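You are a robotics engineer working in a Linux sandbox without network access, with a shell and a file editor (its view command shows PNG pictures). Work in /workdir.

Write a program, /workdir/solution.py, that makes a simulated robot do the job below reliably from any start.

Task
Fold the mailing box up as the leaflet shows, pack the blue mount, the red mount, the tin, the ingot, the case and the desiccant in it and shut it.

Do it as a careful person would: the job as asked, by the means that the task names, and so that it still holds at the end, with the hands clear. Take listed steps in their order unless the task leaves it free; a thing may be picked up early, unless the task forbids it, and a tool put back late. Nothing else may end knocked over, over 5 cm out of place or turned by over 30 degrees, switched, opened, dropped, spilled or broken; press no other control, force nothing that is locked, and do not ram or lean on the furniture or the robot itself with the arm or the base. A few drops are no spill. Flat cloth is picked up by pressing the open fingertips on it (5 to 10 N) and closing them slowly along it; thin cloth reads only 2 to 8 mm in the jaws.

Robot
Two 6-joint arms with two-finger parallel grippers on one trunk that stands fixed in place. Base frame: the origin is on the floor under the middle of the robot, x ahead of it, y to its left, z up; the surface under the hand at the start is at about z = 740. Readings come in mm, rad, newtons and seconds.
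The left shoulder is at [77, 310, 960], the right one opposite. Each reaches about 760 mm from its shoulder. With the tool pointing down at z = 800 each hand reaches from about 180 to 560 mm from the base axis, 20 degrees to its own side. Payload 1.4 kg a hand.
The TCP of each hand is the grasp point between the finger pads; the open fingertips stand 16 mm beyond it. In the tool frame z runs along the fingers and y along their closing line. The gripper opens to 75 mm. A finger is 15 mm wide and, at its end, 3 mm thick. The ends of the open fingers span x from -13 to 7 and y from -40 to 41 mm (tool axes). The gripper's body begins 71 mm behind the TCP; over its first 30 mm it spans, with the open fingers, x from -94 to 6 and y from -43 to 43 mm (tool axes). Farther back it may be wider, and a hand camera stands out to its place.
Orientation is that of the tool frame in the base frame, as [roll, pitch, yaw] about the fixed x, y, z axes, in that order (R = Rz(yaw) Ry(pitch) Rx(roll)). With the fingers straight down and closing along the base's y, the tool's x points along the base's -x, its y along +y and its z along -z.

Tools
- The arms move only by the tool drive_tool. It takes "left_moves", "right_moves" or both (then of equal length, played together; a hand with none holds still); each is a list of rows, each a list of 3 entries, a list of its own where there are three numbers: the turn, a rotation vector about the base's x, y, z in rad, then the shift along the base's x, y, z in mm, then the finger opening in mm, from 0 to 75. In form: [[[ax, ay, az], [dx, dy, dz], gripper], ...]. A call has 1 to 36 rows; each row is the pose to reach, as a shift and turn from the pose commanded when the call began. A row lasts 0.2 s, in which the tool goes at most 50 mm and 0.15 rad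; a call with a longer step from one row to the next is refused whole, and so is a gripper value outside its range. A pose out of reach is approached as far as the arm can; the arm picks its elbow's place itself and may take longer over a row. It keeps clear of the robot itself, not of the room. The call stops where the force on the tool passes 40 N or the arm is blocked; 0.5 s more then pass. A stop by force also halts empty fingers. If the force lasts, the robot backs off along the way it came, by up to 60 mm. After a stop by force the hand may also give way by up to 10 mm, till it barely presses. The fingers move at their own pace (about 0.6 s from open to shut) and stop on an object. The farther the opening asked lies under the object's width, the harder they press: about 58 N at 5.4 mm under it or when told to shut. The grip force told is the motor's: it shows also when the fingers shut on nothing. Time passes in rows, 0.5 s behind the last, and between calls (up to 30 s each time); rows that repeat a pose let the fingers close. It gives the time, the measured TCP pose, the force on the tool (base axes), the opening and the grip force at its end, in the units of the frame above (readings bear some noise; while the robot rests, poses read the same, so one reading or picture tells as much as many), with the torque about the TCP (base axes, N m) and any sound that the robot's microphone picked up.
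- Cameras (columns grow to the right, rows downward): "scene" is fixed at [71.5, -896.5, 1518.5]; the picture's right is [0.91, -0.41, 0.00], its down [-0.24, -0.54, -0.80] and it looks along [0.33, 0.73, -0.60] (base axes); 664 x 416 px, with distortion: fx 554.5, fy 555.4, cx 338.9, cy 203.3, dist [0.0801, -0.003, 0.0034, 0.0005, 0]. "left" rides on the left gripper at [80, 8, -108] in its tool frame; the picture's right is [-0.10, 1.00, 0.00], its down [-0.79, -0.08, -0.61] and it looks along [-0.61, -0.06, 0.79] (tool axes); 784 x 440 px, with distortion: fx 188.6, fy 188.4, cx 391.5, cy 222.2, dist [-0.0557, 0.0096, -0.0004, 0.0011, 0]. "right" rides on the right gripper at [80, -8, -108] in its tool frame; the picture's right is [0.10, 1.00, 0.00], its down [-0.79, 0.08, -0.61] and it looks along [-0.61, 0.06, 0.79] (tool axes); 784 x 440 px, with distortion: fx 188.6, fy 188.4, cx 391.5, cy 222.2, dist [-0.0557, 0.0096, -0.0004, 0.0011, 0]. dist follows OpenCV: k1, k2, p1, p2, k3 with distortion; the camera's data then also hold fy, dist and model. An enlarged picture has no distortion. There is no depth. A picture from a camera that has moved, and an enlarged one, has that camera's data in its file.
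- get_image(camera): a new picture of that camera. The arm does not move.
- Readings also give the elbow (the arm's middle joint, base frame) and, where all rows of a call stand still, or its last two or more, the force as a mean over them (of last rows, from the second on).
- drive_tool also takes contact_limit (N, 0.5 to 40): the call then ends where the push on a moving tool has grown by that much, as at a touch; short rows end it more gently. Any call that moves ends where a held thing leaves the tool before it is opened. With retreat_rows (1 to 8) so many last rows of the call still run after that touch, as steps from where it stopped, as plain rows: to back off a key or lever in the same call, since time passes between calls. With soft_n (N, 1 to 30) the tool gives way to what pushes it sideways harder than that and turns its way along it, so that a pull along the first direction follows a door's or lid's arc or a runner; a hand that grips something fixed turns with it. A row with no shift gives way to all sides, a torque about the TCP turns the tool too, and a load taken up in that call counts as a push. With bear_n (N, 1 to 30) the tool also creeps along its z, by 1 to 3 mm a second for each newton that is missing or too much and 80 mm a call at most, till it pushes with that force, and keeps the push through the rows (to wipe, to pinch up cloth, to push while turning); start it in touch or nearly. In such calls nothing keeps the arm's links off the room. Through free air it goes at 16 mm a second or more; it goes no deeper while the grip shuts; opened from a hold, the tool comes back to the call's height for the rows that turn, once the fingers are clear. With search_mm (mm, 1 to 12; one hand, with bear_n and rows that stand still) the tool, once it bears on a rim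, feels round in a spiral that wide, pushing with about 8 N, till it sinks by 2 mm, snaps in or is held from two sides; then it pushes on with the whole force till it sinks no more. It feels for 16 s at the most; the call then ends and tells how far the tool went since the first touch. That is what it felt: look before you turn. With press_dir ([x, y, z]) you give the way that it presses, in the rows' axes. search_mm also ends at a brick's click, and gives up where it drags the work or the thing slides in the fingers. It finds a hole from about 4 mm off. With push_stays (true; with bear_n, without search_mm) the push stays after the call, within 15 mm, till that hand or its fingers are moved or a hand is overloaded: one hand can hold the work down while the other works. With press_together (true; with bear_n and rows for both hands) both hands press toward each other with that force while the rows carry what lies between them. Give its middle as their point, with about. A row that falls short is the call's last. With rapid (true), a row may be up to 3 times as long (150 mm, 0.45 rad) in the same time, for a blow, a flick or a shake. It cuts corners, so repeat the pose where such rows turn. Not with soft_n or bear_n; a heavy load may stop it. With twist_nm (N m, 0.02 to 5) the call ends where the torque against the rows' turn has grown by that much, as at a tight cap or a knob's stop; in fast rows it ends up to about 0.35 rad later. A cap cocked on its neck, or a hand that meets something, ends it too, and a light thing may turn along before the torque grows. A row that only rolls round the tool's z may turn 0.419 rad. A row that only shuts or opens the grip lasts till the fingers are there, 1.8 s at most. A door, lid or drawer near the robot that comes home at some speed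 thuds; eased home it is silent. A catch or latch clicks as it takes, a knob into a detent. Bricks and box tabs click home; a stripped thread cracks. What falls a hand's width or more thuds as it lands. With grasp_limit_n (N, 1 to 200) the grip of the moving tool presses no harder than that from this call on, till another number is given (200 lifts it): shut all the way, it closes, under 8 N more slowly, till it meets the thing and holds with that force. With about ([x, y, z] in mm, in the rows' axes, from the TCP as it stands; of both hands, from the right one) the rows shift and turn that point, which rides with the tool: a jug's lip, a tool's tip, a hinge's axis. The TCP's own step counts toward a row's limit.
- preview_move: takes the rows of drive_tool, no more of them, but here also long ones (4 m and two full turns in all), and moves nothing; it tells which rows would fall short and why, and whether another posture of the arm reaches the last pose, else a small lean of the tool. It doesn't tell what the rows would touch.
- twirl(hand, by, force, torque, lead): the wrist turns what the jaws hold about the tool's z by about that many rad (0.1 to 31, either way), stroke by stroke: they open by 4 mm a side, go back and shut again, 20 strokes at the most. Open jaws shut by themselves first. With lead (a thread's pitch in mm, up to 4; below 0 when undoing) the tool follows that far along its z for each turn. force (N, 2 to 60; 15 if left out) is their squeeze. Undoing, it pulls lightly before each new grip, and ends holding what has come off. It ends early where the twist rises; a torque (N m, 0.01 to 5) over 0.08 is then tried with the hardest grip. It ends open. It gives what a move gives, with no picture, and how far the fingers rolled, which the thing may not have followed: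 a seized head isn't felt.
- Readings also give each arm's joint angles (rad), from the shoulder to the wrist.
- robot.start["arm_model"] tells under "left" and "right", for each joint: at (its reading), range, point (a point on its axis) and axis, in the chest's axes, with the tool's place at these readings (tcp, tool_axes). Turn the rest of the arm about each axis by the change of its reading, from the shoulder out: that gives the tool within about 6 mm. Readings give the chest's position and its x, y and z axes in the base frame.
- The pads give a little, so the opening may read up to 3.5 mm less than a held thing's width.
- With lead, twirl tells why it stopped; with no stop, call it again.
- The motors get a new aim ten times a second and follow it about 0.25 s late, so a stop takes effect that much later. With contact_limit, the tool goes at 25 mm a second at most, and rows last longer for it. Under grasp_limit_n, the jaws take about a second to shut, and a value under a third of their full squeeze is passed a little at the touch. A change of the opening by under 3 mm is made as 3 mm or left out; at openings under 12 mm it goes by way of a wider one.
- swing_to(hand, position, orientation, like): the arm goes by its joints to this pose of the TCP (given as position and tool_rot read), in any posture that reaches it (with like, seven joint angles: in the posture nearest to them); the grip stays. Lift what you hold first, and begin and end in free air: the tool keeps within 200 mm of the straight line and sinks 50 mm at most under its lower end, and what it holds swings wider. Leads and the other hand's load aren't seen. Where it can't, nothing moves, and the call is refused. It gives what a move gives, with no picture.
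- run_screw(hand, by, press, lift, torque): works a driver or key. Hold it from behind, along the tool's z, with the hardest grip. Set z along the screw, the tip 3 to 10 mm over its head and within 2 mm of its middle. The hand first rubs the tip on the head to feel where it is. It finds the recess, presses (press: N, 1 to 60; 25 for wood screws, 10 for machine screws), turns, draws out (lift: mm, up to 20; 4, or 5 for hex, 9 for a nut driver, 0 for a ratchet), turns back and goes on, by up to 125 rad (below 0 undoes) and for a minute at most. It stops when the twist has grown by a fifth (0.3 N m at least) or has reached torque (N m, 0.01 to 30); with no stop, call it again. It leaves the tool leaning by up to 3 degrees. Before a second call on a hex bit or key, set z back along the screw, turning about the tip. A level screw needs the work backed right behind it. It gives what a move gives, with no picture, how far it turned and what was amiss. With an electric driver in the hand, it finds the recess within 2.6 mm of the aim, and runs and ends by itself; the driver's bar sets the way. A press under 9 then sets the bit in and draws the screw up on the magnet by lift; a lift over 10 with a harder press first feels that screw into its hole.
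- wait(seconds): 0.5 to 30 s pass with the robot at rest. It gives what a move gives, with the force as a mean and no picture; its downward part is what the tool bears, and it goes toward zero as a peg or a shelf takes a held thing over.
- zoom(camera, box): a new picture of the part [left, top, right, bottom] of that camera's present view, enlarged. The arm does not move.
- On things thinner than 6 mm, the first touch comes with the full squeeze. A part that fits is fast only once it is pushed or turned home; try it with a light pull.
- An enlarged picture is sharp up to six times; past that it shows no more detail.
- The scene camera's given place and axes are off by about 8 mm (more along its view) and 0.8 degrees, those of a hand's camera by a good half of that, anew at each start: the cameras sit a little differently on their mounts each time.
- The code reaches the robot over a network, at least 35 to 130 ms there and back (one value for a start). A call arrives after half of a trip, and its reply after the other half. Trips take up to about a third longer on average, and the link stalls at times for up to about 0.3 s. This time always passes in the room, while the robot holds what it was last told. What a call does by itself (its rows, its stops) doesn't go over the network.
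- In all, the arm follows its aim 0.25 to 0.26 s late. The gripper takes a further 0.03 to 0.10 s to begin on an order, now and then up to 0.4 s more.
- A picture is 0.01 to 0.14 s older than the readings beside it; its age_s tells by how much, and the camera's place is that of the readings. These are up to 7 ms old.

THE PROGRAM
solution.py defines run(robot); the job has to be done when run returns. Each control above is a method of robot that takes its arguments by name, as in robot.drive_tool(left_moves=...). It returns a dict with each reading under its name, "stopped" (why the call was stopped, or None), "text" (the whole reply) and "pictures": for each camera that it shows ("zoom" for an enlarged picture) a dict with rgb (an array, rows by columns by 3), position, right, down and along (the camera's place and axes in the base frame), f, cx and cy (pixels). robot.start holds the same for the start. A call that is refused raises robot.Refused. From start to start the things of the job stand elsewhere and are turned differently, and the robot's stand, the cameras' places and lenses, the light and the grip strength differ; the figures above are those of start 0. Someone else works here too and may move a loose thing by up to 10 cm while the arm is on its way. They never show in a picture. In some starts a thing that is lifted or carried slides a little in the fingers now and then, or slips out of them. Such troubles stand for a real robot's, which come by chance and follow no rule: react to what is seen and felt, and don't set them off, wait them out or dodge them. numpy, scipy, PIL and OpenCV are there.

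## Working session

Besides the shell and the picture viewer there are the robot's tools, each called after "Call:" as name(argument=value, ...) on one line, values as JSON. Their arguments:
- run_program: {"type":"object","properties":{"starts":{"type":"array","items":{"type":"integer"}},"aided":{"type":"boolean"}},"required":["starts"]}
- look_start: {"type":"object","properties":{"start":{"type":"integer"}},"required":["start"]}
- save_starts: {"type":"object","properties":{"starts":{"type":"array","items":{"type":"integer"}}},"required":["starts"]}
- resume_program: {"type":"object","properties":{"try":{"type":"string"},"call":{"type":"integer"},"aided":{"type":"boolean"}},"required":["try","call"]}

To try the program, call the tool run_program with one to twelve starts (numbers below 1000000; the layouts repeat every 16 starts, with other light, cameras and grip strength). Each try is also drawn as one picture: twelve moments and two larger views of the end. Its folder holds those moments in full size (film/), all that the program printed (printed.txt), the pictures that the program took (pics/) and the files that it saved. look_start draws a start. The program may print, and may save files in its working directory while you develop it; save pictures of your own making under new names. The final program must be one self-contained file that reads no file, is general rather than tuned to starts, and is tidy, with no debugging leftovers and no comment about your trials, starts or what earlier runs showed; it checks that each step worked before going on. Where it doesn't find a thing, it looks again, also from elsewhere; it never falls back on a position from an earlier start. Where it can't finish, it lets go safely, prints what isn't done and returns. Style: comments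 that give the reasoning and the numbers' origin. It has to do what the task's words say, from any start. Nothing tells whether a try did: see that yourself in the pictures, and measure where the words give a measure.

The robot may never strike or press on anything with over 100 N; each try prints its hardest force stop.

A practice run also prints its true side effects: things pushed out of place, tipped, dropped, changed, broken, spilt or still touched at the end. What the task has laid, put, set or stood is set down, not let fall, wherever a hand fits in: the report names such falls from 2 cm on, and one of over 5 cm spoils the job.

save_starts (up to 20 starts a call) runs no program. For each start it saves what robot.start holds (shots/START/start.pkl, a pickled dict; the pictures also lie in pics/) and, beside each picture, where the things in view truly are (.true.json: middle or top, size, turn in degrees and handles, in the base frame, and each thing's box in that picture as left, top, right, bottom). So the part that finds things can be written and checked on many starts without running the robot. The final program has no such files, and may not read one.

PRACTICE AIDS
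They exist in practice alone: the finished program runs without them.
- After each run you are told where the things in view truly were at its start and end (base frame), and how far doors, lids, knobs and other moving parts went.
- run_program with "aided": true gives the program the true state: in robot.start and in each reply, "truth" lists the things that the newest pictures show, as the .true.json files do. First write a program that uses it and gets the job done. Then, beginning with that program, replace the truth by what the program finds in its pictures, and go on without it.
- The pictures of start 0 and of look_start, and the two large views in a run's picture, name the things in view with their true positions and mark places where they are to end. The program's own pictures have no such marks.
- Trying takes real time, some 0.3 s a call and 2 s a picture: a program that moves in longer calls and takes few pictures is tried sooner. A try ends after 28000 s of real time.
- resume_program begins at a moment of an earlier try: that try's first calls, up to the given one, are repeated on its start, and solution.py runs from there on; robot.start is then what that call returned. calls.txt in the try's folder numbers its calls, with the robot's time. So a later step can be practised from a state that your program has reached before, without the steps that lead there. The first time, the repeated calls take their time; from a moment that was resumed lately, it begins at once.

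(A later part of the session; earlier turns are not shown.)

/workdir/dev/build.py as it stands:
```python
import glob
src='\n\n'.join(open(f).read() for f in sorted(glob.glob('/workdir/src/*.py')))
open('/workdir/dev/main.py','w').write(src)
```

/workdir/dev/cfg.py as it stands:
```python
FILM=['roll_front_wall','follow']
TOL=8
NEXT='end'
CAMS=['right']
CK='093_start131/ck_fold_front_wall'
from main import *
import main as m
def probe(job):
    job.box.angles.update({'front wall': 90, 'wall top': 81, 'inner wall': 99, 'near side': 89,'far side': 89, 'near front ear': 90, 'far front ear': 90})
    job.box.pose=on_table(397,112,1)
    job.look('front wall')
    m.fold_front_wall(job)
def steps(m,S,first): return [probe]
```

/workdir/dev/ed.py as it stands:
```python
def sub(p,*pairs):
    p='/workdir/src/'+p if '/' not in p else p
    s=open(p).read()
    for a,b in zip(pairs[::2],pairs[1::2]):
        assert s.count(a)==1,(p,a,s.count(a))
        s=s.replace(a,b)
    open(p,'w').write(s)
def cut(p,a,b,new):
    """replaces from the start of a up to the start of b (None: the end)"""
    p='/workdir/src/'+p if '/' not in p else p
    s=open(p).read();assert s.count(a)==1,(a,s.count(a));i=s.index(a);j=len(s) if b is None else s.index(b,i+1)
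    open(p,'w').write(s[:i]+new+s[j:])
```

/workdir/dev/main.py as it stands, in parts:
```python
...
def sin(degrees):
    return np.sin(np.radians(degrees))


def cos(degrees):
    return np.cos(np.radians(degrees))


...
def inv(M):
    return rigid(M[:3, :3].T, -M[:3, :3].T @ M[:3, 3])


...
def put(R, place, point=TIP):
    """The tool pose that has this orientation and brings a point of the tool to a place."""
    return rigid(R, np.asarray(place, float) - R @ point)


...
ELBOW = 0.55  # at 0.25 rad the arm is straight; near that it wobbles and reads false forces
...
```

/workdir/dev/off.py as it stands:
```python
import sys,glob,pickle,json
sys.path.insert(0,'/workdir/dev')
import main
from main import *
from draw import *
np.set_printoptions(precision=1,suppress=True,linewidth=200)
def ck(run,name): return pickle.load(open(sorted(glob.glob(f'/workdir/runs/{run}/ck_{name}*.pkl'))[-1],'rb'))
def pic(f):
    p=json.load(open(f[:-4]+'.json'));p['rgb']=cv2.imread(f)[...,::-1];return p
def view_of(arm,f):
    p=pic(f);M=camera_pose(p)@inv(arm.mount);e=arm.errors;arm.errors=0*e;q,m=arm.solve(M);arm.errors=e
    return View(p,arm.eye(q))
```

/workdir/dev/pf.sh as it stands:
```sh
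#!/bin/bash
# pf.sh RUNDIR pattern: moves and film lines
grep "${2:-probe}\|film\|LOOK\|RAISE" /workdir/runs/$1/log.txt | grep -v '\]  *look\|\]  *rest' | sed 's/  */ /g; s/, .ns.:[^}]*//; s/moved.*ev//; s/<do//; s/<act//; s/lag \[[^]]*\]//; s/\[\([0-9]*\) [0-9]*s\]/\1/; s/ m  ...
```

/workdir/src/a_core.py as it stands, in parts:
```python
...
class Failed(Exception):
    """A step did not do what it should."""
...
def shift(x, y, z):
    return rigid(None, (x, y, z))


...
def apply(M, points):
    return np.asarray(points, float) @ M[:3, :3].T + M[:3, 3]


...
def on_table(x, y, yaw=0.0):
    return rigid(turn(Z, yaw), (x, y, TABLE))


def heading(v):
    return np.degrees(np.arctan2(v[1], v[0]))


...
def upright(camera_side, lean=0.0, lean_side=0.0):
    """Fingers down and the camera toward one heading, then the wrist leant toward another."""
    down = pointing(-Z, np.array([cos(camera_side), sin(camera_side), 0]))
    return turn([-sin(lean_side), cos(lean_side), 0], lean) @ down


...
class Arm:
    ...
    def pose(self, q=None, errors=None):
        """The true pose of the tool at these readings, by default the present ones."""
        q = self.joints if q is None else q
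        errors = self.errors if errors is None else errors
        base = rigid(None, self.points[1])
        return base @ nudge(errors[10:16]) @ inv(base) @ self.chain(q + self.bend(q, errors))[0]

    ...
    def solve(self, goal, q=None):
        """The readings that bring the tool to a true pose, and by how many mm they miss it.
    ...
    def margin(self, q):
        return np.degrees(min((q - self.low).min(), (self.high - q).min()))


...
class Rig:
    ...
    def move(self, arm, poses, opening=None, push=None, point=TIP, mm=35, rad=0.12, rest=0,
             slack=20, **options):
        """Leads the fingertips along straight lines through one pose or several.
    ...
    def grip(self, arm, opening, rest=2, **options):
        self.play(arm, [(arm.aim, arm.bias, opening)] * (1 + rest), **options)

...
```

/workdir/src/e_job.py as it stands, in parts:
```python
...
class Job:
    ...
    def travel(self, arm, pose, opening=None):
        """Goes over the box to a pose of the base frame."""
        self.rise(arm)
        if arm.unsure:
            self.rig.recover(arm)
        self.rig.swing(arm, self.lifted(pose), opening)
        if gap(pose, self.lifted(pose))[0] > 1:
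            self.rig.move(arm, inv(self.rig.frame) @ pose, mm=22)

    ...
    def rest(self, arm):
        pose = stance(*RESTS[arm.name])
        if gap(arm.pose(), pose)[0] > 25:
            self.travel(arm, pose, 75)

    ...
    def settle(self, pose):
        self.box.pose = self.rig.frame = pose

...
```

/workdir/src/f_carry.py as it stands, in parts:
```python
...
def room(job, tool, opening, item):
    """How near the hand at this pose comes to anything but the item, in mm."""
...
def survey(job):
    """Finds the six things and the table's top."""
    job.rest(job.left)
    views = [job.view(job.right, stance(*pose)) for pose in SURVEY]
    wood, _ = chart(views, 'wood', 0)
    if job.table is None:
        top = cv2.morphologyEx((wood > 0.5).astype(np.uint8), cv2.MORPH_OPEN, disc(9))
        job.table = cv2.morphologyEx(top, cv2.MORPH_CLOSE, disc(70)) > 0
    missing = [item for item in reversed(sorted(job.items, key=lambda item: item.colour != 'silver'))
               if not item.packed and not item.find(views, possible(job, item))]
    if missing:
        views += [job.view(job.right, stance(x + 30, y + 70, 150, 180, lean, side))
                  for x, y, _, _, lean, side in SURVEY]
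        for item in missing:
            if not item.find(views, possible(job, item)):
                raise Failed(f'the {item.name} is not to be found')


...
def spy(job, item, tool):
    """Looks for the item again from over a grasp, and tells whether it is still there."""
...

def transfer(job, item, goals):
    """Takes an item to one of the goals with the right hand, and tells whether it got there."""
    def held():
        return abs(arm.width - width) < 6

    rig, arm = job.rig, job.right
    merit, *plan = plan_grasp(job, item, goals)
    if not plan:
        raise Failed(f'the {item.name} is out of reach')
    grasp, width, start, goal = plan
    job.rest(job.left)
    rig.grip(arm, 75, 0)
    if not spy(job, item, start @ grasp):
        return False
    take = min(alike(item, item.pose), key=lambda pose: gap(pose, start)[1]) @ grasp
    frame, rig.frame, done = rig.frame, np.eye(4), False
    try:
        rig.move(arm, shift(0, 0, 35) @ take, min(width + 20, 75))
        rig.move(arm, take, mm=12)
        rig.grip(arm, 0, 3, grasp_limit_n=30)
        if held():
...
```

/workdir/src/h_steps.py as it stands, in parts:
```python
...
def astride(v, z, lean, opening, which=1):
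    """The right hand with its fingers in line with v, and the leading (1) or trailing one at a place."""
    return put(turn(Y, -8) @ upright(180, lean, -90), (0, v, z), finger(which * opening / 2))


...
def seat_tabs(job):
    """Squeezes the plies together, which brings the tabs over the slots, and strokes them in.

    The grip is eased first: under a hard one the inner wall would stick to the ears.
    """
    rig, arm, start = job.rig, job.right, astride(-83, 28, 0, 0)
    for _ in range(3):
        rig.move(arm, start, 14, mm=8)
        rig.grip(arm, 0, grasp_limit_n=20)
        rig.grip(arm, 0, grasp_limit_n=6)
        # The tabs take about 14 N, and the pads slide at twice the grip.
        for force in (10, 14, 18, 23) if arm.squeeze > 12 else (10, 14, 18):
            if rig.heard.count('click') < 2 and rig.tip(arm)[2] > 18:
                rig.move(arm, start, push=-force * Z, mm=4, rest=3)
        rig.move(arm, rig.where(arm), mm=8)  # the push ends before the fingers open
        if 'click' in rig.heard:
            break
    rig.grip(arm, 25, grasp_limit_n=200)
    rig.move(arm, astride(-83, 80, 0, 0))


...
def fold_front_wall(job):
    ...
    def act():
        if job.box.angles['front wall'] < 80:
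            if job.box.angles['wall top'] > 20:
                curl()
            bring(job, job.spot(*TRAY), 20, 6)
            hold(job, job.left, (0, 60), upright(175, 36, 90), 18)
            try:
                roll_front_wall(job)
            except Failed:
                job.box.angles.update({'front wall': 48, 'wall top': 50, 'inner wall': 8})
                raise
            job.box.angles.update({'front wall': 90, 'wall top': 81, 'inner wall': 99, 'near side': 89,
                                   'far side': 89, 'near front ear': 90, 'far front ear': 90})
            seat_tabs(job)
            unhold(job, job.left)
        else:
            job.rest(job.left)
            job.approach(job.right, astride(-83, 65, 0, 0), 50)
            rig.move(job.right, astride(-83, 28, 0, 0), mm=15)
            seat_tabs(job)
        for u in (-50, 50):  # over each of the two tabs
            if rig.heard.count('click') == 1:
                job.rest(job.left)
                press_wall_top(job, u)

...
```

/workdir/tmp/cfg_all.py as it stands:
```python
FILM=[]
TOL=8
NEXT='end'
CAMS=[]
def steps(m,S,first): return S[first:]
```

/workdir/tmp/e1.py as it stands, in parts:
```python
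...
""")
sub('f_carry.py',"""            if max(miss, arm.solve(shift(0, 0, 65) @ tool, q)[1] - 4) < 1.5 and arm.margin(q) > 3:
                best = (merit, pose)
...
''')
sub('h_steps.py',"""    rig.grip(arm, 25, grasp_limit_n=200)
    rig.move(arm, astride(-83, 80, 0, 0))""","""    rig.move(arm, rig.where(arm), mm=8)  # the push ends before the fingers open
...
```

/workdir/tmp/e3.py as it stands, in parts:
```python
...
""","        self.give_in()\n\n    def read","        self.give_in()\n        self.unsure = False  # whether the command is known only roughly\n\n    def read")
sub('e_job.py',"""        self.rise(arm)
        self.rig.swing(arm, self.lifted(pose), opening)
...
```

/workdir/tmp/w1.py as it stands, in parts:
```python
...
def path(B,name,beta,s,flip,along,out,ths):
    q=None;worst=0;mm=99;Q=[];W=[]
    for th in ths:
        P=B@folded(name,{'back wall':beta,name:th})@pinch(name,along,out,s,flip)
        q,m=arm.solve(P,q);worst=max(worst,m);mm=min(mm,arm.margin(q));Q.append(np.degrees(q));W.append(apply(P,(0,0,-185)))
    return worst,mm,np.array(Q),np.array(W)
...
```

```bash
cd /workdir; dev/pf.sh 097_start131 'roll\|follow\|seat\|press_wall' 170
```

```text
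333 LOOK look:928<probe True [395.9 109.7 1. ]  [719.8 809. ] {'frontwall (48, 51.7), 'walltop (81, 50.2), 'innerwall (99, 64.5), 'near frontear (90, 85.3), 'far frontear
345 LOOK look:928<curl True [396.4 109.7 1. ]  [700.2 792. ] {'frontwall (48, 51.7), 'walltop (81, 50.2), 'innerwall (99, 64.5), 'near frontear (90, 85.3), 'far frontear 
350 roll_front_wall:1633 r tip [ -1.5 -118.4 82.5]  o 74.9 g 0.1 F [0.8, -0.1, 3.9]   -> {fw 51.7, wt 50.2, iw 64.5, nfe 85.2, nbe -9.0, ffe 85.2, fbe -11.6} [388.0, 112.0, 741.0] 1.0
353 roll_front_wall:1633 r tip [ -0.4 -116.6 59.6]  o 74.9 g 0.1 F [1.0, -0.7, 1.9]   -> {fw 51.7, wt 50.2, iw 64.5, nfe 85.2, nbe -9.0, ffe 85.2, fbe -11.6} [388.0, 112.0, 741.0] 1.0
356 roll_front_wall:1635 r tip [ 0.7 -65.4 46.3]  o 45.4 g 1.2 F [-3.6, -4.8, -1.1]   -> {fw 86.7, wt 49.9, iw 62.2, nfe 89.2, nbe -9.0, ffe 89.2, fbe -11.6} [388.0, 112.0, 741.0] 1.0
359 follow:1620<roll_front_wall r tip [ 0.8 -77.1 29.4]  o 45.4 g 1.1 F [-7.7, -6.9, 1.1]   -> {fw 83.6, wt 55.4, iw 78.2, nfe 89.1, nbe -9.0, ffe 89.1, fbe -11.6} [388.0, 112.0, 741.0] 1.0
362 follow:1620<roll_front_wall r tip [ -3.9 -86.1 8.7]  o 42.5 g 0.5 F [0.4, 1.2, 1.3]   -> {fw 88.2, wt 73.6, iw 87.7, nfe 89.5, nbe -9.0, ffe 89.5, fbe -11.6} [388.0, 112.0, 741.0] 1.0
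365 roll_front_wall:1642 r tip [ -5.5 -82.3 1.8]  o 8.6 g 30.0 F [0.6, 3.3, 4.5]   -> {fw 89.9, wt 71.2, iw 108.9, nfe 89.6, nbe -9.0, ffe 89.6, fbe -11.6} [388.0, 112.0, 741.0] 1.0
368 roll_front_wall:1643 r tip [ -3.1 -84.8 13.8]  o 25.6 g 0.0 F [-2.2, -2.1, -0.8]   -> {fw 89.7, wt 73.1, iw 105.7, nfe 89.6, nbe -9.0, ffe 89.6, fbe -11.6} [388.0, 112.0, 741.0] 1.0
371 seat_tabs:1653 r tip [ -1.7 -82.7 23.4]  o 13.7 g 0.0 F [-0.1, 0.0, -1.7] 
372 seat_tabs:1654 r tip [ -1.3 -81.8 24.8]  o 9.0 g 17.6 F [-2.2, -0.2, 0.3] 
373 seat_tabs:1655 r tip [ -1.3 -81.9 24.8]  o 9.4 g 7.6 F [-0.5, 0.2, 0.2] 
374 seat_tabs:1659 r tip [ -1.5 -83. 22.5]  o 9.4 g 7.3 F [1.4, 0.9, 7.8] 
375 seat_tabs:1659 r tip [ -1.3 -82.7 20.1]  o 9.4 g 8.4 F [1.8, 2.4, 10.9]hear click, click
376 seat_tabs:1660 r tip [ -1.7 -81.6 21.5]  o 9.4 g 7.6 F [2.8, 2.9, -1.5] 
377 seat_tabs:1663 r tip [ -0.9 -82.3 21.4]  o 25.6 g 0.2 F [2.8, 3.0, 0.3] 
378 seat_tabs:1664 r tip [ -1.8 -83. 75.2]  o 25.6 g 0.0 F [-2.0, -1.4, -2.0] 
393 LOOK look:928<repeat True [396.8 109.1 1. ]  [663.4 734. ] {'frontwall (90, 89.5)} 0.9s
```

```bash
cd /workdir; python3 - <<'E'
import sys;sys.path.insert(0,'dev')
from ed import *
sub('h_steps.py',"job.right, astride(-83, 28, 0, 0)\n","job.right, astride(-83, 30, 0, 0)\n","rig.tip(arm)[2] > 18:","rig.tip(arm)[2] > 14:","rig.move(job.right, astride(-83, 28, 0, 0), mm=15)","rig.move(job.right, astride(-83, 30, 0, 0), mm=15)")
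E
a=$(grep -n 'STEP pack' runs/093_start141/log.txt | head -1| cut -d: -f1); tail -n +$a runs/093_start141/log.txt | grep -v 'survey:\|look:\|rest:' | sed 's/  */ /g; s/<pack_item//; s/stops so far.*//; s/F \[[^]]*\]//' | tail -n 52 | cut -c1-200
```

```text
[685 1229s] spy:1181<transfer r tip [ 17.7 -175.6 146.6] lag [ 0.6 1.5 -3.8] o 74.9  m 13 
[686 1231s] spy:1181<transfer r tip [ 17.5 -176.3 82.4] lag [0.4 0.8 3.4] o 74.9  m 27 
[688 1232s] SPY True [('red ', array([-1., 3.]))]
[689 1233s] transfer:1234 r tip [ 404.9 -139.7 778.4] lag [-3.2 1.8 -0.6] o 59.7  m 38 
[690 1234s] transfer:1235 r tip [ 407.5 -139.8 748.5] lag [-0.6 1.7 4.5] o 59.7  m 43 
[691 1238s] transfer:1236 r tip [ 407.5 -140.6 747. ] lag [-0.6 0.9 3. ] o 0.0  m 44 
[692 1239s] transfer:1249 r tip [ -4.1 -188.7 6.2] lag [-1.3 0.5 2.2] o 59.7  m 44 
[693 1241s] transfer:1250 r tip [ -4. -187.6 81.7] lag [ 0.1 1. -3.3] o 59.7  m 30 
[693 1241s] TRANSFER red mount False [ 409. -141. 740.]
[712 1266s] SURVEY ('blue', array([-4.1, 4. ])) ('red ', array([-3., 3.])) ('tin', array([-4., 4.])) ('ingo', array([-2., 2.]), 1) ('case', array([-3., 4.]), -1) ('desi', array([-4., 4.]))
[713 1270s] transfer:1228 r tip [ 51. -67.5 194. ] lag [-0.7 1.2 4. ] o 74.5  m 19 
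[714 1272s] spy:1181<transfer r tip [ -66.4 -115.1 149.3] lag [ 0.4 0. -1.1] o 74.5  m 46 
[715 1274s] spy:1181<transfer r tip [ -66.6 -115.1 91.6] lag [0.2 0. 2.2] o 74.5  m 59 
[717 1275s] SPY True [('red ', array([-3., 4.]))]
[718 1276s] transfer:1234 r tip [330.7 -87.2 783.3] lag [-0.2 1. 2.4] o 59.7  m 50 
[719 1277s] transfer:1235 r tip [331.7 -87.5 747.5] lag [0.9 0.7 1.7] o 59.7  m 48 
[720 1279s] transfer:1236 r tip [329.8 -87.9 745.8] lag [-1. 0.3 -0. ] o 39.1  m 48 
[721 1281s] convey:1203<transfer r tip [327.1 -89.7 802.5] lag [-3.8 -1.5 -5.3] o 39.1  m 52 
[722 1283s] convey:1209<transfer r tip [362.1 -88.9 811.3] lag [-41.3 1.9 0.4] o 0.0  m 60 stopped in row 4 (right hand): the held thing left the tool; the commanded pose is now the measured one stopp
[722 1283s] RAISE row 4 (right hand): the held thing left the tool; the commanded pose is now the measured one swing:363 convey:1209 transfer:1238 g:58
[723 1285s] transfer:1242 r tip [362.1 -88.9 811.3] lag [0. 0. 0.] o 0.0  m 60 
[724 1286s] transfer:1249 r tip [ -47.7 -135.6 71.3] lag [ 0. -0. -0.] o 60.4  m 60 
[725 1287s] transfer:1250 r tip [ -49.5 -137.1 81.1] lag [-1.8 -1.5 -3.9] o 60.4  m 60 
[725 1287s] TRANSFER red mount False [331. -88. 740.]
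[745 1313s] SURVEY ('blue', array([-4.1, 4. ])) ('red ', array([-3., 2.])) ('tin', array([-3., 3.])) ('ingo', array([-2., 4.]), 1) ('case', array([-3., 4.]), -1) ('desi', array([-4., 4.]))
[746 1317s] transfer:1228 r tip [ 49.9 -67.4 193.5] lag [-1.7 1.4 3.5] o 74.9  m 19 
[747 1319s] spy:1181<transfer r tip [ -51. -113.4 148.6] lag [-2.2 1.1 -1.8] o 74.9  m 45 
[748 1321s] spy:1181<transfer r tip [ -48.8 -115.3 90.4] lag [-0.1 -0.8 1.1] o 74.9  m 58 
[750 1322s] SPY True [('red ', array([-3., 3.]))]
[751 1323s] transfer:1234 r tip [350.2 -87.7 782.2] lag [ 1.4 -0.4 1.4] o 60.0  m 55 
[752 1324s] transfer:1235 r tip [350.7 -87.9 747.9] lag [ 1.8 -0.7 2.1] o 60.0  m 53 
[753 1327s] transfer:1236 r tip [348.9 -88.1 746.4] lag [ 0.1 -0.9 0.6] o 38.8  m 52 
[754 1328s] convey:1203<transfer r tip [345.4 -89.6 803.1] lag [-3.5 -2.4 -4.7] o 38.8  m 56 
[755 1330s] convey:1209<transfer r tip [400.8 -90.8 810. ] lag [-2.6 0.1 -0.8] o 38.8  m 61 
[756 1333s] convey:1210<transfer r tip [402.8 89.8 808. ] lag [ 0.1 -1.6 0.1] o 38.8  m 32 
[757 1334s] convey:1213<transfer r tip [402.2 88.6 775.3] lag [-0.5 -2.9 0.4] o 38.8  m 36 
[758 1335s] convey:1214<transfer r tip [404. 90.6 774.3] lag [ 1.3 -0.8 1.5] o 38.8  m 36 
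[759 1336s] convey:1215<transfer r tip [403.6 90. 749.6] lag [ 0.9 -1.4 2.7] o 38.8  m 38 
[760 1337s] transfer:1249 r tip [-2.7 41.9 8.5] lag [ 0.5 -2. 1.7] o 47.9  m 38 
[761 1338s] transfer:1250 r tip [-5.6 40.3 80. ] lag [-2.9 -1.6 -5. ] o 47.9  m 32 
[761 1338s] TRANSFER red mount True [402.9 91.6 743. ]
[768 1346s] PLACED red mount [-2.8 43.5 3. ] [-3.8 44.5 3. ] 0.9515154626634386 14.570439017765835
[769 1348s] transfer:1228 r tip [ 48.1 -8.9 150.2] lag [-0.4 1.1 -0.7] o 74.9  m 0 
[770 1352s] spy:1181<transfer r tip [ 103.9 -205.8 147.8] lag [-0.1 2.6 -1.6] o 74.9  m 1 
[770 1352s] RAISE a pose is out of the right arm's reach travel:882 view:862 spy:1181 g:58
[770 1352s] LETGO
[771 1352s] film {'fw': 89.5, 'wt': 80.7, 'iw': 98.3, 'f': 52.5, 'nw': 89.2, 'nfe': 89.6, 'fs': 88.7, 'ffe': 89.6} [409.0, 45.0, 741.0] 1.0
[778 1362s] transfer:1228 r tip [ 48.7 -8.9 154.8] lag [-1. 1.4 2.9] o 74.9  m 0 
[779 1365s] spy:1181<transfer r tip [ 104. -206. 148.3] lag [-1. 1.8 0.1] o 74.9  m 1 
[779 1365s] RAISE a pose is out of the right arm's reach travel:882 view:862 spy:1181 g:58
[779 1365s] FAILED Failed("a pose is out of the right arm's reach") run:92 do:1904 pack:1794 pack_item:1778 g:58 transfer:1229 g:58 spy:1181 view:862 travel:882 move:329
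[780 1365s] film {'fw': 89.5, 'wt': 80.7, 'iw': 98.3, 'f': 52.5, 'nw': 89.2, 'nfe': 89.6, 'fs': 88.7, 'ffe': 89.6} [409.0, 45.0, 741.0] 1.0
```

```bash
cd /workdir; cat tmp/p1.py; grep -h 'FIT right' runs/09[03]*/log.txt | sed 's/.*\] \[\(.*\)\] \[.*/\1/' | awk '{print $14}' | tr '\n' ' '
```

```text
import sys;sys.path.insert(0,'/workdir/dev')
from off import *
job=ck('090_start116','pack')[0];arm=job.right;arm.low[2]=ELBOW
job.settle(on_table(403,45));job.far=571;job.leaflet_end=-81
for off in (-26,0,26):
    arm.errors[13]=off;o=[]
    for it in job.items: it.packed=False;it.pose=on_table(0,-900)
    for it in job.items:
        it.pose=on_table(380,-250,20);s=slot_for(job,it);p=plan_grasp(job,it,alike(it,s))
        q=arm.solve(p[4]@p[1])[0];o.append((it.name[:4],apply(inv(job.box.pose),s[:3,3])[:2],round(p[0]),round(np.degrees(np.arccos(-p[1][2,2]))),round(q[2],2)));it.pose=s;it.packed=True
    print(off,*o)
    B=on_table(*TRAY)
    print([round(arm.solve(B@P)[0][2],2) for P in (astride(-50,43,0,44),astride(-83,80,0,0),astride(-62,18,0,32),put(upright(270, 8, -130), (50, -82, 52)),astride(-60,80,5,46))])
far=[]
for s in range(16):
    T={}
    for f in glob.glob(f'/workdir/shots/{s}/pics/*.true.json'):
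        d=json.load(open(f));d=d['things'] if isinstance(d,dict) and 'things' in d else d
        for t in d: T[t['name']]=t
    job.box=Box(on_table(420,300));job.far=900;o=[]
    for it in job.items: it.packed=False;it.pose=on_table(*T[it.name]['centre'][:2],T[it.name]['yaw'])
    for it in job.items:
        ms=[]
        for off in (-20,0,20):
            arm.errors[13]=off;ms.append(plan_grasp(job,it,alike(it,on_table(400,-560))+alike(it,on_table(400,-560,90))+alike(it,on_table(400,-560,45))+alike(it,on_table(400,-560,135)))[0])
        if min(ms)<6: o.append((it.name[:4],it.pose[:2,3],np.round(ms)))
    print(s,*o)
14.8 16.2 1.4 -1.2 -20.2 -26.3 12.6 -5.1 14.8 -25.7 12.5 -0.5 11.2 -0.4 -10.1 -23.7 -3.8 8.5 
```

```bash
cd /workdir; grep -h 'FIT right' runs/093*/log.txt | head -3 | cut -c1-300; for r in runs/093*; do echo $r $(grep -h 'FIT right' $r/log.txt | sed 's/.*\] \[\(.*\)\] \[.*/\1/' | awk '{print $14}') $(grep -h 'LOOK' $r/log.txt | head -1 | grep -o 'err \[[^]]*\]'); done; sed -i 's/for off in (-20,0,20)/for off in (-28,0,20)/' tmp/p1.py; timeout 500 python3 tmp/p1.py
```

```text
[72 101s] FIT right [4.6 2.8 3.3 2.5 1.6 3.4 3.5 2.  2.2 1.9 3. ] [-0.5 -0.3 -0.1  3.4 -0.9  0.3  0.1  0.1  0.4  0.7  0.  -1.  -0.  14.8 -0.5 -6.5  0.5  0.1  0.1  1.6 -6.2  1.3] [365.7 142.7  48.3]
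[72 102s] FIT right [4.3 2.3 3.  2.4 1.6 1.6 2.5 2.3 3.  1.7 1.8] [ -0.    0.6  -0.2  -1.8   0.3  -0.7   0.    0.    0.4   0.9  -0.   -1.3  -0.  -25.7   5.4  -0.1   0.    0.1   0.3   1.1  -2.8  -2.5] [426.3 259.1   5.8]
[72 104s] FIT right [4.8 1.7 2.1 2.1 1.7 2.1 3.5 2.1 2.5 0.8 0.7] [ 1.   0.1 -0.1 -1.2  1.1 -2.3  0.1  0.1  0.4  0.8 -0.1 -1.2  0.  12.5  6.4 -1.4 -0.   0.1  0.1 -0.3 -1.1  2.9] [387.9 109.7   7.8]
runs/093_start113 14.8 err [ 4.2 -2.2 0.2]
runs/093_start120 -25.7 err [-16.3 -0.9 -0.3]
runs/093_start121 12.5 err [13.6 2.5 0.8]
runs/093_start131 -0.5 err [ 9.2 -4. -0.6]
runs/093_start135 11.2 err [ 9.2 -2.7 -0.2]
runs/093_start138 -0.4 err [-9.6 -2.6 0.3]
runs/093_start139 -10.1 err [ 6.2 -8.8 -0.1]
runs/093_start140 -23.7 err [-13.2 -4. -0.8]
runs/093_start141 -3.8 err [-3.7 1.9 0.7]
runs/093_start143 8.5 err [-0.2 -2.4 0.1]
-26 ('blue', array([52., 44.]), 13, 30, np.float64(1.12)) ('red ', array([ 0., 44.]), 15, 20, np.float64(1.06)) ('tin', array([-55.,  42.]), 16, 0, np.float64(0.89)) ('ingo', array([ 52., -26.]), 11, 20, np.float64(0.96)) ('case', array([  3., -24.]), 13, 10, np.float64(1.07)) ('desi', array([-50., -28.]), 17, 0, np.float64(1.16))
[np.float64(0.84), np.float64(0.83), np.float64(0.93), np.float64(0.57), np.float64(1.0)]
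0 ('blue', array([52., 44.]), 13, 30, np.float64(1.28)) ('red ', array([ 0., 44.]), 15, 0, np.float64(0.82)) ('tin', array([-55.,  42.]), 16, 0, np.float64(1.08)) ('ingo', array([ 52., -26.]), 14, 10, np.float64(0.9)) ('case', array([  3., -24.]), 14, 0, np.float64(0.95)) ('desi', array([-50., -28.]), 17, 0, np.float64(1.31))
[np.float64(1.04), np.float64(1.04), np.float64(1.12), np.float64(0.83), np.float64(1.18)]
26 ('blue', array([52., 44.]), 13, 30, np.float64(1.4)) ('red ', array([ 0., 44.]), 16, 10, np.float64(0.97)) ('tin', array([-55.,  42.]), 16, 0, np.float64(1.23)) ('ingo', array([ 52., -26.]), 14, 10, np.float64(1.1)) ('case', array([  3., -24.]), 14, 0, np.float64(1.13)) ('desi', array([-50., -28.]), 17, 0, np.float64(1.44))
[np.float64(1.2), np.float64(1.2), np.float64(1.27), np.float64(1.03), np.float64(1.32)]
0
1 ('blue', array([ 217., -164.]), array([4., 4., 4.]))
2
3 ('desi', array([ 719., -162.]), array([-inf,  -6.,  10.]))
4
5
6
7 ('ingo', array([ 696., -197.]), array([-12.,  11.,  13.]))
8
9 ('blue', array([ 214., -107.]), array([4., 5., 5.]))
10
11
12
13
14
15 ('blue', array([648.,  -8.]), array([-17.,  10.,  13.]))
```

```bash
cd /workdir; python3 - <<'E'
import sys;sys.path.insert(0,'dev')
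from ed import *
sub('e_job.py',"inv(self.rig.frame) @ pose, mm=22)","inv(self.rig.frame) @ pose, mm=22, slack=60)")
sub('f_carry.py',"def transfer(job, item, goals):",'''def draw_near(job, item):
    """Drags a thing nearer under the shut fingertips. Lying low, the hand reaches 35 mm farther."""
    rig, arm = job.rig, job.right
    home = heading(arm.points[0] - item.pose[:3, 3])

    def on_top(R):
        return put(R, apply(item.pose, (0, 0, item.height + 2)))

    def merit(R):
        q, miss = arm.solve(on_top(R))
        return min(room(job, on_top(R), 0, item), 9) - 12 * max(0, 0.9 - q[2]) - 2 * miss

    R = max((upright(home + side, lean, home) for lean in (52, 58, 64) for side in (90, -90)), key=merit)
    if spy(job, item, on_top(R)):
        start = inv(rig.frame) @ on_top(R)
        end = inv(rig.frame) @ shift(60 * cos(home), 60 * sin(home), 0) @ on_top(R)
        rig.move(arm, shift(0, 0, 20) @ start, 0, slack=40)
        rig.move(arm, [start, start, end, end], push=[None, -5 * Z, -5 * Z, None], mm=8)
        rig.move(arm, shift(0, 0, 70) @ end, mm=20, slack=40)


def transfer(job, item, goals):''',
"""    if not plan:
        raise Failed(f'the {item.name} is out of reach')
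    grasp, width, start, goal = plan
    job.rest(job.left)
    rig.grip(arm, 75, 0)
""","""    job.rest(job.left)
    rig.grip(arm, 75, 0)
    if merit < 2 and np.linalg.norm((item.pose[:3, 3] - arm.points[0])[:2]) > 620:
        draw_near(job, item)
        return False
    if not plan:
        raise Failed(f'the {item.name} is out of reach')
    grasp, width, start, goal = plan
""")
E
python3 dev/build.py; cat > tmp/p2.py <<'E'
import sys;sys.path.insert(0,'/workdir/dev')
from off import *
job=ck('090_start116','pack')[0];arm=job.right;arm.low[2]=ELBOW
job.settle(on_table(403,45));job.far=571;job.leaflet_end=50
for it in job.items: it.pose=on_table(0,-900)
item=job.items[5]
for p in ((719,-162),(696,-197),(648,-8),(740,-162)):
  for off in (-18,0):
    arm.errors[13]=off;item.pose=on_table(*p)
    home = heading(arm.points[0] - item.pose[:3, 3]);o=[]
    for lean in (52,58,64,70):
        for side in (90,-90):
            T=put(upright(home + side, lean, home), apply(item.pose, (0, 0, item.height + 2)));q,m=arm.solve(T)
            o.append((lean,side,round(room(job,T,0,item)),round(room(job,T,75,item)),round(float(q[2]),2),round(m),round(arm.margin(q))))
    print(p,off,*o)
E
python3 tmp/p2.py
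```

```text
(719, -162) -18 (52, 90, 30, 0, 1.07, 0, 30) (52, -90, 30, 0, 1.07, 0, 27) (58, 90, 25, -7, 1.19, 0, 34) (58, -90, 25, -7, 1.19, 0, 27) (64, 90, 15, -14, 1.27, 0, 34) (64, -90, 15, -14, 1.26, 0, 27) (70, 90, 4, -21, 1.31, 0, 33) (70, -90, 4, -21, 1.3, 0, 26)
(719, -162) 0 (52, 90, 30, 0, 1.23, 0, 35) (52, -90, 30, 0, 1.23, 0, 27) (58, 90, 25, -7, 1.33, 0, 34) (58, -90, 25, -7, 1.33, 0, 27) (64, 90, 15, -14, 1.39, 0, 34) (64, -90, 15, -14, 1.39, 0, 26) (70, 90, 4, -21, 1.43, 0, 34) (70, -90, 4, -21, 1.43, 0, 26)
(696, -197) -18 (52, 90, 30, 0, 1.32, 0, 34) (52, -90, 30, 0, 1.31, 0, 28) (58, 90, 25, -7, 1.41, 0, 34) (58, -90, 25, -7, 1.41, 0, 27) (64, 90, 15, -14, 1.47, 0, 34) (64, -90, 15, -14, 1.47, 0, 27) (70, 90, 4, -21, 1.5, 0, 33) (70, -90, 4, -21, 1.5, 0, 26)
(696, -197) 0 (52, 90, 30, 0, 1.44, 0, 35) (52, -90, 30, 0, 1.44, 0, 27) (58, 90, 25, -7, 1.53, 0, 34) (58, -90, 25, -7, 1.53, 0, 27) (64, 90, 15, -14, 1.58, 0, 34) (64, -90, 15, -14, 1.58, 0, 27) (70, 90, 4, -21, 1.61, 0, 34) (70, -90, 4, -21, 1.61, 0, 26)
(648, -8) -18 (52, 90, -3, -14, 1.24, 0, 34) (52, -90, 29, 0, 1.23, 0, 27) (58, 90, 0, -9, 1.34, 0, 34) (58, -90, 18, -7, 1.33, 0, 27) (64, 90, -1, -14, 1.4, 0, 34) (64, -90, 6, -14, 1.39, 0, 27) (70, 90, -1, -21, 1.44, 0, 34) (70, -90, -1, -21, 1.43, 0, 26)
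(648, -8) 0 (52, 90, -3, -14, 1.35, 0, 35) (52, -90, 29, 0, 1.35, 0, 27) (58, 90, 0, -9, 1.45, 0, 35) (58, -90, 18, -7, 1.45, 0, 27) (64, 90, -1, -14, 1.51, 0, 34) (64, -90, 6, -14, 1.51, 0, 26) (70, 90, -1, -21, 1.54, 0, 34) (70, -90, -1, -21, 1.54, 0, 26)
(740, -162) -18 (52, 90, 30, 0, 0.85, 0, 17) (52, -90, 30, 0, 0.84, 0, 17) (58, 90, 25, -7, 1.0, 0, 26) (58, -90, 25, -7, 1.0, 0, 26) (64, 90, 15, -14, 1.09, 0, 31) (64, -90, 15, -14, 1.09, 0, 27) (70, 90, 4, -21, 1.14, 0, 33) (70, -90, 4, -21, 1.14, 0, 26)
(740, -162) 0 (52, 90, 30, 0, 1.04, 0, 28) (52, -90, 30, 0, 1.04, 0, 27) (58, 90, 25, -7, 1.16, 0, 34) (58, -90, 25, -7, 1.16, 0, 27) (64, 90, 15, -14, 1.24, 0, 34) (64, -90, 15, -14, 1.24, 0, 26) (70, 90, 4, -21, 1.28, 0, 33) (70, -90, 4, -21, 1.28, 0, 26)
```

```bash
cd /workdir; python3 - <<'E'
import sys;sys.path.insert(0,'dev')
from ed import *
cut('f_carry.py',"def draw_near(job, item):","    if spy(job, item, on_top(R)):",'''def draw_near(job, item):
    """Drags a thing nearer under the shut fingertips: so laid, the hand reaches 60 mm farther."""
    def on_top(R):
        return put(R, apply(item.pose, (0, 0, item.height + 2)))

    rig, arm = job.rig, job.right
    home = heading(arm.points[0] - item.pose[:3, 3])
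    R = max((upright(home + side, 54, home) for side in (90, -90)), key=lambda R: room(job, on_top(R), 0, item))
''')
E
python3 dev/build.py; cp tmp/cfg_all.py dev/cfg.py
```

```text
(no output)
```

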